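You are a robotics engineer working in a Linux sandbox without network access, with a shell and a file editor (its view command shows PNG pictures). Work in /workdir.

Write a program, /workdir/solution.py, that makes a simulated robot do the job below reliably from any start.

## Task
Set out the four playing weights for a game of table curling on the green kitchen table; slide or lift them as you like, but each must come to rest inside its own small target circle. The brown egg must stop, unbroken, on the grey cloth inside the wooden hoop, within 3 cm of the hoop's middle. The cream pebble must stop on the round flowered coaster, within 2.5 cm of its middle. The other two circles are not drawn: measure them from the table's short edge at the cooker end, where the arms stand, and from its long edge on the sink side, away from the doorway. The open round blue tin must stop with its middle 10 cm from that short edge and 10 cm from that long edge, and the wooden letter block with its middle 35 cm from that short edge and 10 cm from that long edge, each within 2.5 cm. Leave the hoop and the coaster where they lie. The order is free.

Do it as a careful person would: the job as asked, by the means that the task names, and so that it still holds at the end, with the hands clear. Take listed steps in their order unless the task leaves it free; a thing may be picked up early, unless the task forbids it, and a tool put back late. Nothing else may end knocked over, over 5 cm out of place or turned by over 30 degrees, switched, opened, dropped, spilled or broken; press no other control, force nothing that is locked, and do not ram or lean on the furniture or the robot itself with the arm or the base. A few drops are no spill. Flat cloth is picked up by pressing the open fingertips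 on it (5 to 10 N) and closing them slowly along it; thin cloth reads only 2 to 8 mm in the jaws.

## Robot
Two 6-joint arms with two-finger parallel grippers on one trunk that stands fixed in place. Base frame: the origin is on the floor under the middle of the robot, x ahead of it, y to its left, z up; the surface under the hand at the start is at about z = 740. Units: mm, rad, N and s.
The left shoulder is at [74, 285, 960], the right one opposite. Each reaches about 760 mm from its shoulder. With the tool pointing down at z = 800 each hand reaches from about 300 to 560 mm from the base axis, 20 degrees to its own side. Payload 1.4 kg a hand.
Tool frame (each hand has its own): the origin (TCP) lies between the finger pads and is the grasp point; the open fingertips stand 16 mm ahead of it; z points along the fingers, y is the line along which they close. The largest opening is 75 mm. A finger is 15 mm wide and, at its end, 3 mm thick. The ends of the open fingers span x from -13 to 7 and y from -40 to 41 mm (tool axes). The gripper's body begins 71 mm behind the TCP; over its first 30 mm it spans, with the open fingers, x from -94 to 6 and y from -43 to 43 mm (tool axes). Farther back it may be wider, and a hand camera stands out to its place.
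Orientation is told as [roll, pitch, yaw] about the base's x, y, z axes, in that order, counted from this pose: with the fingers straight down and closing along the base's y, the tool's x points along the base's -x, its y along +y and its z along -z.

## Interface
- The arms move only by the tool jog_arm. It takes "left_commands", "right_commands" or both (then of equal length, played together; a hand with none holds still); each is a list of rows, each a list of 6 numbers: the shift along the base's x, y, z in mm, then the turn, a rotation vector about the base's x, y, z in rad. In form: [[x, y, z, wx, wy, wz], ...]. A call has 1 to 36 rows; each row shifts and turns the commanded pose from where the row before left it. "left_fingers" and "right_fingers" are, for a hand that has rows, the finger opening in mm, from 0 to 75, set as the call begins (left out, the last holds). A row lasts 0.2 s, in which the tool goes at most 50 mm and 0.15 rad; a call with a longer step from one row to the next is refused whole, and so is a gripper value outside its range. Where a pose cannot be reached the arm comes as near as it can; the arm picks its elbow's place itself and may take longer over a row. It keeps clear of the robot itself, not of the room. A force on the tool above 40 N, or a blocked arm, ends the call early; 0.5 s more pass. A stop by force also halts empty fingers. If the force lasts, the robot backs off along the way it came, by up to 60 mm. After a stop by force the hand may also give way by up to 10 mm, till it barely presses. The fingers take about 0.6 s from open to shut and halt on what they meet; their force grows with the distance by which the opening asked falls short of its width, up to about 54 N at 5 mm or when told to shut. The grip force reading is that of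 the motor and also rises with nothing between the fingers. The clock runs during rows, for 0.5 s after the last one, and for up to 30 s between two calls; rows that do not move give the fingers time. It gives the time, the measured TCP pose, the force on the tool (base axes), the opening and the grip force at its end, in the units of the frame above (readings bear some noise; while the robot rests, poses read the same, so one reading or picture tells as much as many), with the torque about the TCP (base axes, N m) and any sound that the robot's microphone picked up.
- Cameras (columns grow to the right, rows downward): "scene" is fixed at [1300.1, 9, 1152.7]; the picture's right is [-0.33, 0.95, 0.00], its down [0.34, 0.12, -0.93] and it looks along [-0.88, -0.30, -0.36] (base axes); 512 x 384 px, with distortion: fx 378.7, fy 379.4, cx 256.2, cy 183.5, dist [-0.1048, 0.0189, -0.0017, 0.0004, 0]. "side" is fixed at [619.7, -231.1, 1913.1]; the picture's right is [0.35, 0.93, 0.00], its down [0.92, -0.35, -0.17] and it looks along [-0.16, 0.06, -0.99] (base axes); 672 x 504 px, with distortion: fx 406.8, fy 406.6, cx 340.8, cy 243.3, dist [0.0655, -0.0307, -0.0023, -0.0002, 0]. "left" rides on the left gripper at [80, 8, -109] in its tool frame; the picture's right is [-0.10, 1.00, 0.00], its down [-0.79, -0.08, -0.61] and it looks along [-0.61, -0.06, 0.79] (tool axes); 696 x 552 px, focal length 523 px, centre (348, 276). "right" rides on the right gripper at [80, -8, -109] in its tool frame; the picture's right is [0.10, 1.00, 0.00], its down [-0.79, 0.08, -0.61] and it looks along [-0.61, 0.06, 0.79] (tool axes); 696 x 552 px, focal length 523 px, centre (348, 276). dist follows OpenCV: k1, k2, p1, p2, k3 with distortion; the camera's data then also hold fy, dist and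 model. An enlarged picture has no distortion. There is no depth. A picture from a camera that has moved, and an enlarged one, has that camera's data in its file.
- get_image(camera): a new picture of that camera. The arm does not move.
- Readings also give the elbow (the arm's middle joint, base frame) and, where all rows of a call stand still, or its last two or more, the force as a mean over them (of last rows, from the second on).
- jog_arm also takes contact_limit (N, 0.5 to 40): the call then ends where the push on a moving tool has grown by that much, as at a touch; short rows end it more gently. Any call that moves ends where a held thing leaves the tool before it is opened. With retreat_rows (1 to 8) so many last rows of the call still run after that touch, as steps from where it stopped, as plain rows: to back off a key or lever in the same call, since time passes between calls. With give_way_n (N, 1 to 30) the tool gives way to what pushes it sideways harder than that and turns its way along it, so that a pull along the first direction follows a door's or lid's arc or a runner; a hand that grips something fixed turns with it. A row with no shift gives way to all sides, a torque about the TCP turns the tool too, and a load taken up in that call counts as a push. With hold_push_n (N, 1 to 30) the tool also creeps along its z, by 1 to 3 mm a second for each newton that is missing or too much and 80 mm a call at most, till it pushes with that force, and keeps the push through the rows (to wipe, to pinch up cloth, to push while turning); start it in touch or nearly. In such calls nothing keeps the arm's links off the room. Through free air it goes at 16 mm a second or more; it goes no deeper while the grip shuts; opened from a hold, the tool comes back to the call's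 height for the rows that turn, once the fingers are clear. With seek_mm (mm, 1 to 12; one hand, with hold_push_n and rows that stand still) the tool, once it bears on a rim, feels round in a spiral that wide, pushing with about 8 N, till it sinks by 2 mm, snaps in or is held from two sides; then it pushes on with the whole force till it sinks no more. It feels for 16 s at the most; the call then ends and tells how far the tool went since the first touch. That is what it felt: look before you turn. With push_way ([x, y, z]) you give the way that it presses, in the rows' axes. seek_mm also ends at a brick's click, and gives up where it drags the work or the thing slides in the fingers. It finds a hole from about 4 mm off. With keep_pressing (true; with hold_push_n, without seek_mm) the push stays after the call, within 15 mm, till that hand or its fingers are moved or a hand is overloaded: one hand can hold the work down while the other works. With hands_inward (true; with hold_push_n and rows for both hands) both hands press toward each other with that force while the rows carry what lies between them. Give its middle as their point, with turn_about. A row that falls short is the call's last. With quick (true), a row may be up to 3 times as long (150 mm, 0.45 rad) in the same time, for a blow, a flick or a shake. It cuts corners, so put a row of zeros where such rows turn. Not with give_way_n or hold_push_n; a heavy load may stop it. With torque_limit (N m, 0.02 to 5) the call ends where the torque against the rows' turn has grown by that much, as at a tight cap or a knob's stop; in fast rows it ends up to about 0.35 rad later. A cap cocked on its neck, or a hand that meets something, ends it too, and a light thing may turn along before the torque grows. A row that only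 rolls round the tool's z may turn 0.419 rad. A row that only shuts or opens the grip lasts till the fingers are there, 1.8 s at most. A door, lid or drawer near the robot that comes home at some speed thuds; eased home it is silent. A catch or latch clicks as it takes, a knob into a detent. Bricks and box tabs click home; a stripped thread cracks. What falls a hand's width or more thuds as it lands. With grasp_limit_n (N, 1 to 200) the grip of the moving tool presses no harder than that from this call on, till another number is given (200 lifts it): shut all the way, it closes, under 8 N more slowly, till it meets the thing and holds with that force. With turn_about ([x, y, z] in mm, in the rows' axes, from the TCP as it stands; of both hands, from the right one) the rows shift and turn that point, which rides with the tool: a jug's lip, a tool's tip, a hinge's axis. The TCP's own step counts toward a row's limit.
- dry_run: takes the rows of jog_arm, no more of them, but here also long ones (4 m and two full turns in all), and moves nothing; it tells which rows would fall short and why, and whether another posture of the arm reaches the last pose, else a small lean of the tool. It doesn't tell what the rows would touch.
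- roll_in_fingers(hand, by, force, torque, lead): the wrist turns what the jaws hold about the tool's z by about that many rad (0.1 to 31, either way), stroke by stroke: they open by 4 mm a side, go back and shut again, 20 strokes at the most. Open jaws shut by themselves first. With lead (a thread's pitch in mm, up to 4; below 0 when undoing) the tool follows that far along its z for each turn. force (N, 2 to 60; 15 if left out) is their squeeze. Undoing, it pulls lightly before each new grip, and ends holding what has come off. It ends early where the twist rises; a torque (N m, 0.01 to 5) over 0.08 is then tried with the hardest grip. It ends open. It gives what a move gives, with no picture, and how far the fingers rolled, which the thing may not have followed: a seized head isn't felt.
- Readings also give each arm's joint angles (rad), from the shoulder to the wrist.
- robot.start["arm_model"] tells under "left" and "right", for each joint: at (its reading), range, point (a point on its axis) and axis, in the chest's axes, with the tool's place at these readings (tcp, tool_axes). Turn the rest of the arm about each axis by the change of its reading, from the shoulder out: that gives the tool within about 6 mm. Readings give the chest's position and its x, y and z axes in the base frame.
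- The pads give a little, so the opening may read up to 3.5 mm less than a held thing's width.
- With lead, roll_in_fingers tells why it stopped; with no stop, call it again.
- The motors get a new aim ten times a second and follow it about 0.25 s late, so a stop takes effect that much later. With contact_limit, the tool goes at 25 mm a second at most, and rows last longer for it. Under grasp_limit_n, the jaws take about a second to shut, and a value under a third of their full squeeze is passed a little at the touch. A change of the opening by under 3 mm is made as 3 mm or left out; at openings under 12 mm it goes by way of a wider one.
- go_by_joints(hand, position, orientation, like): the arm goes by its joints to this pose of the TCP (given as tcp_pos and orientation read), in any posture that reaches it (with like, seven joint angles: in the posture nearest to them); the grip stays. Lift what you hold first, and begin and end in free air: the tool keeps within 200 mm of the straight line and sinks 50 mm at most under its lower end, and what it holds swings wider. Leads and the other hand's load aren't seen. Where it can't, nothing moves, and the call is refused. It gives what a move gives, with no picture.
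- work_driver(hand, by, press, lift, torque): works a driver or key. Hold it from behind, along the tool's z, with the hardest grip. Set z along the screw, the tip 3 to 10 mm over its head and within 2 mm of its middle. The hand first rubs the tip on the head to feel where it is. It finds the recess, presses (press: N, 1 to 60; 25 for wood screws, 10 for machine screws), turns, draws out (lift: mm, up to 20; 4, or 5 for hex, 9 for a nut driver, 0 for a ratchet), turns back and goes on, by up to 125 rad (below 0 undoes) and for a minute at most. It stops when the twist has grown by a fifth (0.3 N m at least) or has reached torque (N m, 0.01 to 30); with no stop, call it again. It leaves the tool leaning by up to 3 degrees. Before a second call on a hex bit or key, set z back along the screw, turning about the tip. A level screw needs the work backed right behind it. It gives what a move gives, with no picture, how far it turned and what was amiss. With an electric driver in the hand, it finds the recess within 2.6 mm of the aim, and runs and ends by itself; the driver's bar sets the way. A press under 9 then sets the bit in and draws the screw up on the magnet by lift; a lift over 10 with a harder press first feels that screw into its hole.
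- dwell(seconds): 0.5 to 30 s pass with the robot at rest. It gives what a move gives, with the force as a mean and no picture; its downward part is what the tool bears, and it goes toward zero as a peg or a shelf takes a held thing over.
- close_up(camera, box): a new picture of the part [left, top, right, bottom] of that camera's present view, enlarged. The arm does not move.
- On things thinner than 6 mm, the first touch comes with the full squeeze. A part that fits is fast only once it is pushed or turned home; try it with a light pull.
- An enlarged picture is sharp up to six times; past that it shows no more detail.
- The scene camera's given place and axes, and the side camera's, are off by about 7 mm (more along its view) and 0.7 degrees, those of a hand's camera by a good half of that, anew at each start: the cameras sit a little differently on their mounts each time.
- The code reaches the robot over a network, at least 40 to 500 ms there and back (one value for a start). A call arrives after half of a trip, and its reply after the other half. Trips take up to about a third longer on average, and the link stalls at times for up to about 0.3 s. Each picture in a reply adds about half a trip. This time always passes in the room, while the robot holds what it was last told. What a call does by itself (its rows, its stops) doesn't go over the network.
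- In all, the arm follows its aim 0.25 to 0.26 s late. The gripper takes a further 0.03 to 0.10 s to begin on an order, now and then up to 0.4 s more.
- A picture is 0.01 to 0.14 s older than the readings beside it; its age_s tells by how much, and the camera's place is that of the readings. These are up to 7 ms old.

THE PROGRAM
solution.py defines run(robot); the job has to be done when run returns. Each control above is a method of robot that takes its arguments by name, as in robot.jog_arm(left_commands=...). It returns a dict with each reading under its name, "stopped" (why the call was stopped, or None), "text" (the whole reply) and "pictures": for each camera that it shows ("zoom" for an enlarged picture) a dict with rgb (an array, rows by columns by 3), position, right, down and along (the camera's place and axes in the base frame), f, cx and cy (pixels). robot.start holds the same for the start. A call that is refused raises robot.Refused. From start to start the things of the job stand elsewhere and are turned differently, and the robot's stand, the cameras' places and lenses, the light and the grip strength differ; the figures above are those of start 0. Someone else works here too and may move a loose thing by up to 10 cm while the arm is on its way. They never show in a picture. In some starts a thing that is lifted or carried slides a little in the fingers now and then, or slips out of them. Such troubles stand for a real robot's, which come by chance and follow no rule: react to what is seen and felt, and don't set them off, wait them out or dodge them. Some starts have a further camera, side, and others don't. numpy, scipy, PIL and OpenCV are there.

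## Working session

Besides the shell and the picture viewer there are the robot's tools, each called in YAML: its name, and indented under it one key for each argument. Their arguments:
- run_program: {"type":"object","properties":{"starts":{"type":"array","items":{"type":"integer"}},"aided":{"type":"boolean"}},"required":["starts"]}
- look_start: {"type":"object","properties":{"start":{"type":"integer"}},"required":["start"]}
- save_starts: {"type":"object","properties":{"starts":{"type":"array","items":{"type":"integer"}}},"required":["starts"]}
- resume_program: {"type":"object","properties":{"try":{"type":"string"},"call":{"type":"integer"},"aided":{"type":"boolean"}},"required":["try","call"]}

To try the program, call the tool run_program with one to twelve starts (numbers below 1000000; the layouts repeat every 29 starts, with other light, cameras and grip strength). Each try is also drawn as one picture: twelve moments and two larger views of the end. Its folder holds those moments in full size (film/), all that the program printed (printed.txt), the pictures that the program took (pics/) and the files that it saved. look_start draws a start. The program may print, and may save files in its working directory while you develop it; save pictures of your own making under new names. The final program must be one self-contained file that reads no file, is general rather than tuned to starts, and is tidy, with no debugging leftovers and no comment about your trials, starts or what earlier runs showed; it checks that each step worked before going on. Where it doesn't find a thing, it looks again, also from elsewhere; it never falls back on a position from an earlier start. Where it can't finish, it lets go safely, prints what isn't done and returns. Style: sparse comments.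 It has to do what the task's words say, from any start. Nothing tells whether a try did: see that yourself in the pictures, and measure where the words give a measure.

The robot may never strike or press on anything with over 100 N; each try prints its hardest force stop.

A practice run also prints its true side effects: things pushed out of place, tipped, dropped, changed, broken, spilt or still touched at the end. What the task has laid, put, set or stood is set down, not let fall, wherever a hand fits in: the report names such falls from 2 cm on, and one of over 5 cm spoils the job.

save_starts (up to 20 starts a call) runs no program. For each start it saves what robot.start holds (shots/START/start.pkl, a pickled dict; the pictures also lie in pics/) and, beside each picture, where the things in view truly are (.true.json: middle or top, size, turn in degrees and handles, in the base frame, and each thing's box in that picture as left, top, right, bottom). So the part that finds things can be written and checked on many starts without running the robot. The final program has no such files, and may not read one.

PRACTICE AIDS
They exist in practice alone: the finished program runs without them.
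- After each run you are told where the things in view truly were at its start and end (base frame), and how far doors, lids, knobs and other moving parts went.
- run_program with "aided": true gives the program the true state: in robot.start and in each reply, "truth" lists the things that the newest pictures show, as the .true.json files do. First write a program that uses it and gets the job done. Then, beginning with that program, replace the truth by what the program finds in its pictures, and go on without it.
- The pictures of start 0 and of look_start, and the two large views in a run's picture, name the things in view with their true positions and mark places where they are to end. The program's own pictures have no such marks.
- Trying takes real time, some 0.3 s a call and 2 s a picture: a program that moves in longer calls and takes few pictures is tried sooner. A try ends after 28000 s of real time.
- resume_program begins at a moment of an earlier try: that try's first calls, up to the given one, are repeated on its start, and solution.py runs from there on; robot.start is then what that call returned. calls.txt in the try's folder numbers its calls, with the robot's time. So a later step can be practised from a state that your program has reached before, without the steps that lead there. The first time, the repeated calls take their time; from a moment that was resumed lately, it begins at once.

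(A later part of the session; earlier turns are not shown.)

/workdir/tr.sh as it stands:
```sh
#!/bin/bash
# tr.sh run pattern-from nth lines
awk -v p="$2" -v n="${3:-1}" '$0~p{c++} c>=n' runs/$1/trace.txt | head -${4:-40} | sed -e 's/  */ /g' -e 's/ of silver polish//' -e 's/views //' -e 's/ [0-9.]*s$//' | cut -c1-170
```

View /tmp/a.png

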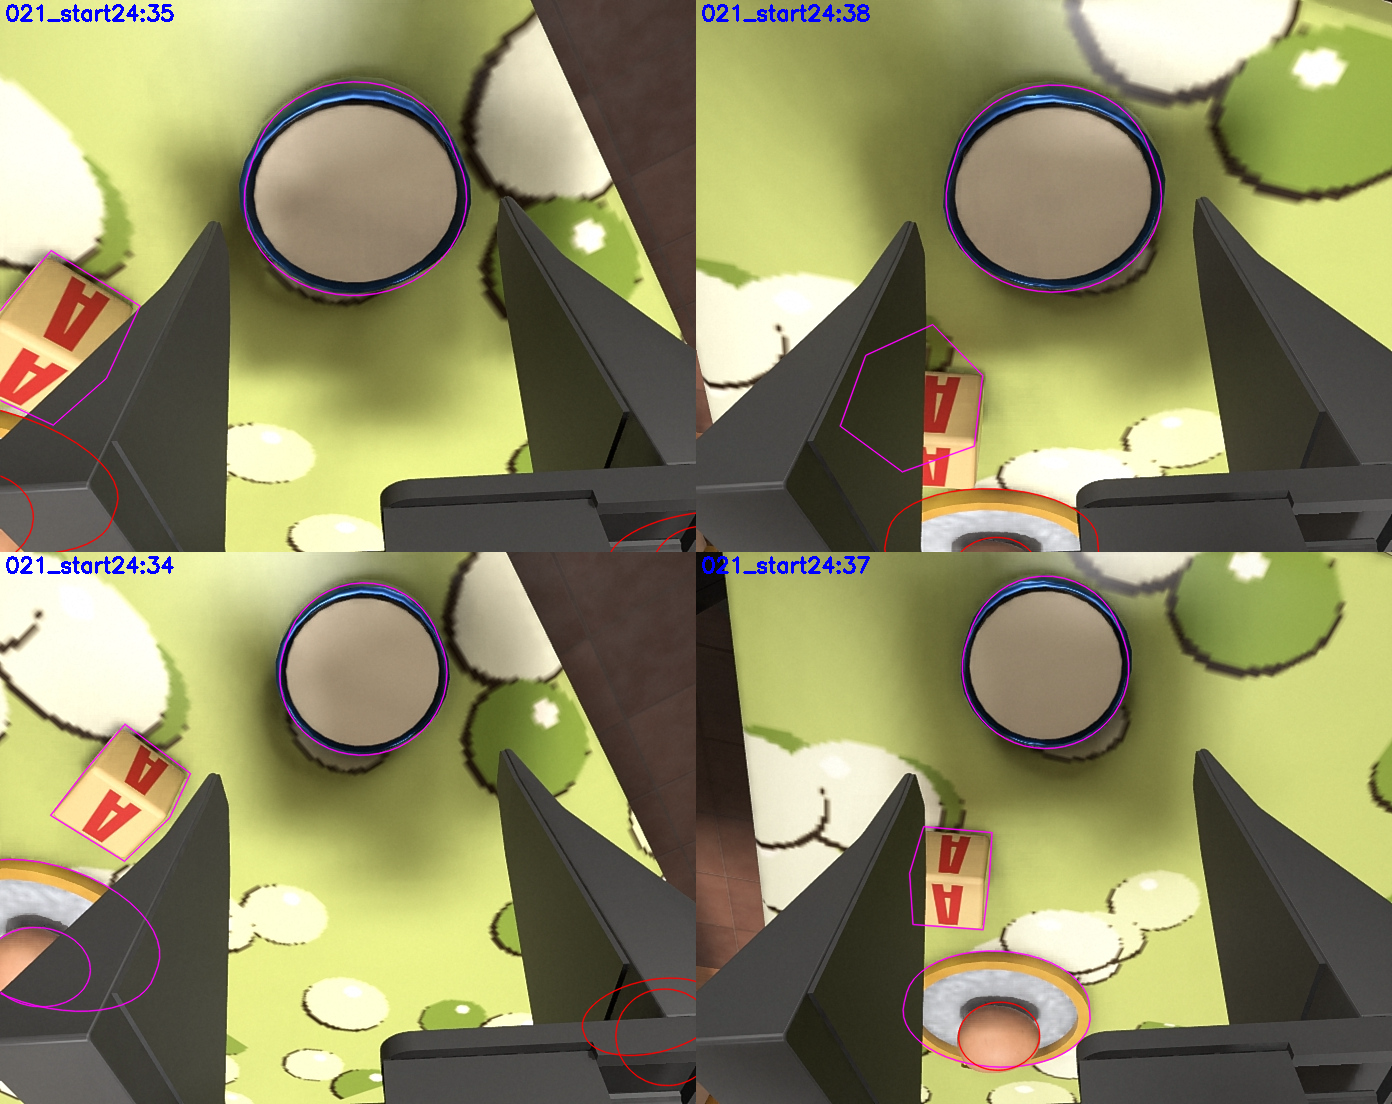

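```bash
cd /workdir && for r in 021_start3 021_start24 021_start9; do grep -n "left the tool" -B7 -A1 runs/$r/trace.txt | grep -v "fit True\|ROUTE" | sed -e 's/  */ /g' -e 's/ of silver polish//' -e "s/{'stopped': 'stopped//" -e 's/^[0-9]*[-:]//' | cut -c1-140; echo; done
```

```text
 181.7 TRUTH tin [480. -8. 748.] -> [475. -10. 754.] tilt 2
 186.3 jog r 3 [ 3.9 2.2 28.6] went [-4.3 -2.9 7.4] F [-0.5, -0.9, -2.7] w 65.7 15.0 pace 10 res [4.3 2.9 8.8]
 186.3 TRUTH tin [475. -10. 754.] -> [480. -6. 752.] tilt 4
 187.5 jog r 2 [4.5 2.6 8.8] went [ 6.4 4.2 14.5] F [-2.0, -2.3, -1.8] w 66.1 0.0 pace 10 res [-2.1 -1.3 -5.7]
 187.5 TRUTH tin [480. -6. 752.] -> [479. -7. 748.] tilt 0
 189.5 jog r 1 [ -3.8 -2.1 -10.5] went [ 0.6 -0.1 0.8] F [-7.9, -5.7, -0.5] w 36.9 0.0 
 189.5 ODD  in row 1 (right hand): the held thing left the tool; the commanded pose is now the measured one'} pace 10 res [-2.7 -1.2 -6.5]
 191.1 jog r 2 [0. 0. 0.] went [0.6 0.4 2.3] F [1.1, 1.0, 1.3] w 74.5 0.0 75.0

 109.4 jog l 3 [ 7.1 0.3 31.6] went [-9.1 8.5 8.8] F [2.3, -0.6, -5.0] w 59.8 38.8 pace 10 res [ 9.5 -7.1 11.5]
 109.4 TRUTH pebble [458. 75. 768.] -> [467. 68. 776.] tilt 0
 110.6 jog l 3 [ 9.6 -10.7 12.6] went [ 8.3 -6.8 7.1] F [0.0, 0.4, -5.0] w 59.8 38.4 pace 10 res [ 1.2 -0.3 4.4]
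 110.6 TRUTH pebble [467. 68. 776.] -> [470. 66. 784.] tilt 1
 111.4 jog l 1 [-2.1 2.1 1.6] went [ 3. -2.2 8. ] F [4.2, -2.7, -4.9] w 59.8 38.4 pace 10 res [-1.8 1.9 -3.6]
 111.4 TRUTH pebble [470. 66. 784.] -> [517. 80. 761.] tilt 0
 114.6 jog l 8 [114.2 26.9 -11.3] went [112. 16.2 9.9] F [-1.7, 0.1, 0.0] w 0.0 11.3 
 114.6 ODD  in row 7 (left hand): the held thing left the tool; the commanded pose is now the measured one'} pace 22 res [ 3. 8.2 -12.8]
 116.2 jog l 2 [0. 0. 0.] went [0.1 0.3 0. ] F [2.8, -1.3, -0.1] w 74.8 0.1 75.0

 199.5 TRUTH tin [430. 8. 748.] -> [428. 6. 758.] tilt 1
 202.7 jog l 3 [ 1. -4.8 26.9] went [-3.1 0.4 10.7] F [4.5, -4.8, -1.9] w 66.2 14.1 pace 10 res [ 2.2 -0.7 5.2]
 202.7 TRUTH tin [428. 6. 758.] -> [430. 6. 762.] tilt 1
 203.5 jog l 1 [4. 1.1 5.6] went [1.9 0.5 3.8] F [-6.0, 4.3, -2.3] w 66.2 13.0 pace 10 res [ 0.3 -1.2 1.4]
 203.5 TRUTH tin [430. 6. 762.] -> [396. -3. 748.] tilt 0
 206.2 jog l 4 [-67. -21.6 -1.7] went [-63.4 -20.4 4.4] F [-4.6, 5.4, 0.3] w 40.0 0.0 
 206.2 ODD  in row 4 (left hand): the held thing left the tool; the commanded pose is now the measured one'} pace 22 res [-0.4 -0.1 -3.8]
 208.5 jog l 2 [0. 0. 0.] went [0.3 0.2 0.3] F [-0.1, 1.5, 0.7] w 75.1 0.0 75.0
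-
 391.4 TRUTH pebble [724. 157. 762.] -> [722. 158. 775.] tilt 2
 392.5 jog l 3 [ 4. -3. 16.9] went [-2.2 -0.9 12.2] F [-6.5, 2.5, -2.5] w 60.7 47.5 pace 10 res [ 6.9 -0.6 4.4]
 392.5 TRUTH pebble [722. 158. 775.] -> [730. 155. 779.] tilt 2
 393.7 jog l 2 [6.9 2.8 1.6] went [ 7.9 -0.9 5. ] F [10.7, -4.2, -4.8] w 60.7 47.8 pace 10 res [-1. 0.3 -0.6]
 393.7 TRUTH pebble [730. 155. 779.] -> [680. 238. 765.] tilt 0
 393.7 TRUTH cork coaster [676. 249. 742.] -> [672. 264. 742.] tilt 0
 396.5 jog l 7 [-54.8 99.3 -1. ] went [-43.9 97.4 14.6] F [0.6, -0.2, 0.2] w 0.0 35.6 
 396.5 ODD  in row 7 (left hand): the held thing left the tool; the commanded pose is now the measured one'} pace 22 res [-10.9 3. -15.5]
 397.9 jog l 2 [0. 0. 0.] went [0.1 0.2 0.1] F [0.3, -0.2, -0.4] w 75.1 0.0 75.0
```

```bash
cd /workdir && ./tr.sh 021_start9 'SHIFT peb' 1 52 | grep -v "fit True" | cut -c1-140
```

```text
 44.6 SHIFT pebble left lean 35 short 0 yaw 21 [644.4 119.9] -> [676.1 246.4]
 77.7 jog r 12 [-243.5 -291.4 48.5] went [-242.1 -293.6 51.4] F [4.1, -2.4, 1.8] w 0.0 37.9 pace 45 res [-0.3 1.2 -2.8]
 77.7 TRUTH pebble [649. 121. 761.] -> [703. 147. 762.] tilt 0
 81.9 jog l 18 [ 370.7 -372.1 -150. ] went [ 367.4 -375.2 -144.8] F [5.8, -3.1, 0.8] w 75.1 0.0 75.0 pace 45 res [2.4 6.2 1.9]
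 81.9 TRUTH pebble [703. 147. 762.] -> [710. 150. 762.] tilt 0
 81.9 locate pebble OK [0.12, 0.46] [15] moved [57.2 25.8] err [-2.7 -1.8] yaw 45
 81.9 TRUTH pebble [710. 150. 762.] -> [727. 158. 761.] tilt 0
 84.6 jog l 2 [0. 0. 0.] went [-0.2 -0.2 -0.3] F [-0.3, 0.9, 0.4] w 75.1 0.0 75.0
 84.6 DONE pebble miss 103.9
 84.6 SHIFT pebble left lean 50 short 7 yaw 25 [701.7 145.7] -> [676.1 246.4]
 88.8 jog l 4 [39.2 25.9 -8.4] went [39.5 22.1 0.2] F [2.4, -2.4, 2.2] w 75.1 0.1 75.0 pace 45 res [ 1.1 -1.1 -5. ]
 88.8 locate pebble OK [0.46] [16] moved [22. 10.1] err [2.4 0.2] yaw 41
 90.6 jog l 2 [0. 0. 0.] went [-0.1 0. -0.4] F [-2.0, -0.3, 2.1] w 75.1 0.0 75.0
 90.6 DONE pebble miss 102.4
 90.6 SHIFT pebble left lean 56 short 0 yaw 21 [723.7 155.8] -> [676.1 246.4]
 97.3 jog l 4 [23.5 15.2 -4.1] went [24.6 16.6 -8.7] F [-8.1, 3.4, 1.1] w 75.1 0.2 75.0 pace 45 res [-1.1 -1.4 4.6]
 97.3 locate pebble OK [0.47] [17] moved [1.9 0.2] err [3.9 1.4] yaw 41
 97.3 locate coaster OK [0.26] [17] moved [ 3.1 -18.5] err [-6.9 18. ] yaw 0
 100.4 jog l 3 [ 23.4 5.9 -18.7] went [ 22.4 7. -19.9] F [-10.0, 3.9, 2.1] w 75.1 0.0 pace 15 res [-0.2 0.3 -1.2]
 100.4 locate pebble OK [0.49] [18] moved [2. 0.8] err [5.8 2.3] yaw 44
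 100.4 locate coaster OK [0.15, 0.3] [18] moved [-2.3 22.8] err [7.5 0.1] yaw 0
 104.7 jog l 9 [ 32.7 12.7 -38.6] went [ 32. 12.4 -41.8] F [-2.0, -1.1, 2.2] w 75.1 0.0 pace 8 res [0.8 0.2 3.4]
 105.7 jog l 1 [ 3.7 -0.7 13.8] went [-0.3 0.7 -3.1] F [6.8, -1.5, -4.2] w 75.1 0.1 pace 8 res [ 1.1 -0.5 6.5]
 106.7 jog l 2 [-1. -3.1 5.8] went [ 0.8 -1.6 11.5] F [-0.7, 0.5, -0.3] w 75.1 0.0 pace 8 res [ 0.3 1.1 -5. ]
 108.9 jog l 2 [0. 0. 0.] went [ 3.5 0.9 12.4] F [-3.4, 1.7, 1.7] w 51.1 0.0 51.011497412792195
 108.9 TAKE False width 51.1 left [ -3.2 0.2 -17.4]
 110.7 jog l 2 [0. 0. 0.] went [0.1 0.3 0.3] F [-1.8, 1.7, 0.1] w 75.1 0.1 75.0
 112.1 jog l 4 [-34.2 -13.9 43.9] went [-37.7 -14.3 27.6] F [11.5, -4.7, -2.5] w 75.1 0.1 pace 20 res [ 2.2 0.8 15.2]
 112.1 locate pebble OK [0.48] [19] moved [ 1.5 -4.1] err [4.8 4.2] yaw 43
 112.1 locate coaster OK [0.2] [19] moved [ 4.5 -21. ] err [-4. 18.2] yaw 0
 112.1 DONE pebble miss 90.8
 112.1 SHIFT pebble left lean 56 short 12 yaw 23 [729.2 152.6] -> [681.3 229.7]
 119.6 jog l 7 [-30.3 -15.3 6.6] went [-23.4 -17. 28. ] F [-2.5, 1.6, 2.0] w 75.1 0.0 75.0 pace 45 res [-4. 0.4 -9.8]
 119.6 locate pebble OK [0.48] [20] moved [-4.4 -1.3] err [0.7 2. ] yaw 37
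 123.3 jog l 4 [ 16.3 9.2 -32.4] went [ 12.1 8.4 -36.2] F [-10.1, 4.4, 2.0] w 75.1 0.0 pace 15 res [ 0.8 -0.9 0.6]
 123.3 locate pebble OK [0.48] [21] moved [5.2 5. ] err [8. 2.1] yaw 41
 126.0 jog l 1 [ 4.4 5. -0.5] went [4.9 4.8 0.1] F [-9.5, 3.5, 1.0] w 75.1 0.1 pace 15 res [ 1.2 -0.3 0.5]
 126.0 locate pebble OK [0.49] [22] moved [-0.1 -0.1] err [7.9 2. ] yaw 40
 130.4 jog l 9 [ 31.7 12.6 -36.8] went [ 34.1 11. -34.3] F [3.3, -1.8, 0.1] w 75.1 0.1 pace 8 res [-2.3 1.8 -2.3]
 131.2 jog l 1 [0.5 0.9 8. ] went [ -5.8 2.8 -10.6] F [8.7, -3.7, -2.8] w 75.1 0.1 pace 8 res [ 3.5 -1. 8.3]
 132.2 jog l 2 [ 4.4 -0.4 11.5] went [ 8.9 -1.8 22.8] F [-4.0, 1.4, 0.7] w 75.1 0.1 pace 8 res [ -5.4 0.8 -14.5]
 132.2 TAKE False width 75.1 left [ -5.4 0.8 -14.5]
 133.1 jog l 2 [0. 0. 0.] went [0. 0. 0.2] F [-3.5, 1.2, 0.7] w 75.1 0.0 75.0
 134.5 jog l 4 [-39.6 -19.3 42.7] went [-42.3 -15.8 29.9] F [12.1, -4.8, -2.2] w 75.1 0.0 pace 20 res [ 4.6 -0.2 15.5]
```

```bash
cd /workdir && grep "locate block" runs/021_start24/trace.txt | sed -e 's/  */ /g' | sed -n '4,14p'; grep "locate block" runs/021_start24/trace.txt | sed -e 's/  */ /g' | tail -4;  grep "locate block\|locate coas" runs/021_start7/trace.txt | sed -e 's/  */ /g' | tail -8
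```

```text
 274.6 locate block OK [0.54] views [46] moved [-0.9 -1.3] err [2.2 1.7] yaw 9 0.1s
 278.7 locate block OK [0.58] views [47] moved [-0.2 -0.7] err [2. 2.4] yaw 8 0.1s
 304.8 locate block OK [0.59] views [49] moved [ 3.7 -2.2] err [4.2 0.7] yaw 69 0.1s
 311.2 locate block OK [0.15, 0.27] views [50] moved [-38.9 14.9] err [-34.7 -14.3] yaw 72 0.3s
 327.2 locate block OK [0.28] views [53] moved [8.8 0.5] err [-25.9 -14.8] yaw 65 0.1s
 331.4 locate block OK [0.3] views [54] moved [-1.4 0.1] err [-27.2 -14.9] yaw 65 0.1s
 342.8 locate block OK [0.28] views [55] moved [ 2.2 -2.8] err [-25. -12.1] yaw 62 0.1s
 347.3 locate block OK [0.23] views [56] moved [-1.9 5.8] err [-26.9 -17.9] yaw 58 0.1s
 351.8 locate block OK [0.23] views [57] moved [1.9 0.1] err [-25. -18.1] yaw 62 0.1s
 363.4 locate block OK [0.23] views [58] moved [ 0. -1.1] err [-25. -17.] yaw 59 0.1s
 371.0 locate block OK [0.28] views [59] moved [-0.6 -5.3] err [-25.6 -11.7] yaw 65 0.1s
 375.8 locate block OK [0.27] views [60] moved [-1. 3.7] err [-26.6 -15.4] yaw 65 0.1s
 387.9 locate block OK [0.28] views [61] moved [ 1.1 -3.5] err [-26.5 -11.9] yaw 65 0.1s
 474.6 locate block OK [0.22] views [74] moved [-0.8 6.3] err [-27.2 -18.2] yaw 54 0.1s
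 478.3 locate block OK [0.2, 0.52] views [75] moved [ 31.8 -19.7] err [4.6 1.6] yaw 65 0.4s
 207.7 locate coaster FAIL [0.08, 0.0] views [34] moved [0. 0.] err [-2.7 -1.8] yaw 0 0.2s
 231.6 locate block OK [0.48] views [36] moved [-0.1 1.8] err [ 0.2 -1.1] yaw 24 0.1s
 236.2 locate block OK [0.51] views [37] moved [ 0.2 -0.2] err [ 0.3 -0.9] yaw 24 0.1s
 245.6 locate coaster FAIL [0.09, 0.0] views [38] moved [0. 0.] err [-2.7 -1.8] yaw 0 0.3s
 262.2 locate block OK [0.53] views [39] moved [-6.7 4.8] err [-2.1 -0.3] yaw 42 0.1s
 267.7 locate coaster FAIL [0.08] views [40] moved [0. 0.] err [-2.7 -1.8] yaw 0 0.0s
 267.7 locate block FAIL [0.02] views [40] moved [0. 0.] err [-2.1 -0.3] yaw 42 0.3s
 272.3 locate block OK [0.27] views [41, 42] moved [ 1.2 -0.7] err [-1. 0.4] yaw 46 0.3s
```

```bash
cd /workdir && python sv.py /tmp/a.png 021_start24:50 021_start24:54 021_start9:17 021_start9:19 021_start7:38 021_start7:18; cat t14.py
```

```text
"""single-view fits of a thing from its true place, for model variants"""
import sys; from sv import *
np.set_printoptions(precision=2,suppress=True,linewidth=170)
def cases(name,pat='01[01]_*'):
    for r in sorted(glob.glob(f'runs/{pat}/views.pkl')):
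        run=r.split('/')[1]; d=load(run); tb=d['table']; seen=set()
        if not d['locs']: continue
        first=[l for l in d['locs'][:8] if l[7] is not None and l[6] and l[0] in('hoop','coaster','tin','block')]
        bias=np.median([l[3]-(tb['corner']+l[7]@tb['axes']) for l in first],0)
        for n,ids,b,xy,yaw,bz,ok,tr in d['locs']:
            if n!=name or tr is None or len(ids)>5: continue
            t=tb['corner']+tr@tb['axes']+bias
            for i in ids:
                key=(tuple(np.round(d['views'][i]['place']/15)),tuple(np.round(t/15)))
                if key in seen: continue
                seen.add(key); yield f'{run}:{i}',mk(d['views'][i]),t,yaw,bz
def report(C,th,verbose=False):
    R=[]
    for tag,v,t,yaw,bz in C:
        v.cache.clear(); th.base_z=bz
        pts,_=th.outline(v,t,yaw)
        if v.sample(v.free,pts[None])[1].mean()<0.7: continue
        s,xy,y=th.search([v],[t]); sight=lifted(t,bz+th.height/2)-v.place; a=polar(bearing(sight)); el=np.degrees(np.arcsin(-sight[2]/norm(sight)))
        R.append((el,norm(sight),s,(xy-t)@a,(xy-t)@[-a[1],a[0]]))
        if verbose: print(tag,np.array(R[-1]))
    R=np.array(R)
    for nm,m in (('low',(R[:,0]<27)&(R[:,1]<500)),('mid',(R[:,0]>=27)&(R[:,0]<45)&(R[:,1]<500)),('top',(R[:,0]>=45)&(R[:,1]<500)),('scene',R[:,1]>=500)):
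        if m.any(): print(f'   {nm:5s} n{m.sum():3d} like min {R[m,2].min():.2f} med {np.median(R[m,2]):.2f} along {R[m,3].mean():5.1f}±{R[m,3].std():4.1f} lat {R[m,4].mean():5.1f}±{R[m,4].std():4.1f}')
if __name__=='__main__':
    C=list(cases('pebble'))
    for size in ((85,57,42),(88,59,43),(90,60,43),(90,62,44)):
        th=make_things()['pebble']; th.body=ellipsoid(*size); print(size); report(C,th)
    # montage with the true pose drawn
    th.body=ellipsoid(90,60,43); tiles=[]
    for tag,v,t,yaw,bz in C:
        th.base_z=bz; p=v.project(th.posed(th.body,t,yaw)); c=p.mean(0); h=np.ptp(p,axis=0).max()*0.75
        if h<60 or h>400 or not v.sample(v.free,lifted(t,760)[None,None])[1].all(): continue
        A=np.array([[125/h,0,125-c[0]*125/h],[0,125/h,125-c[1]*125/h]]); im=cv2.warpAffine(v.rgb,A,(250,250))
        for q in cv2.convexHull(p.astype(np.float32))[::3,0]: cv2.circle(im,tuple((A@[*q,1]).astype(int).tolist()),1,(255,0,255),-1)
        tiles.append(im)
    tiles=tiles[::max(1,len(tiles)//18)][:18]; tiles+=[0*tiles[0]]*(18-len(tiles))
    cv2.imwrite('/tmp/a.png',np.vstack([np.hstack(tiles[k:k+6]) for k in (0,6,12)])[...,::-1])
```

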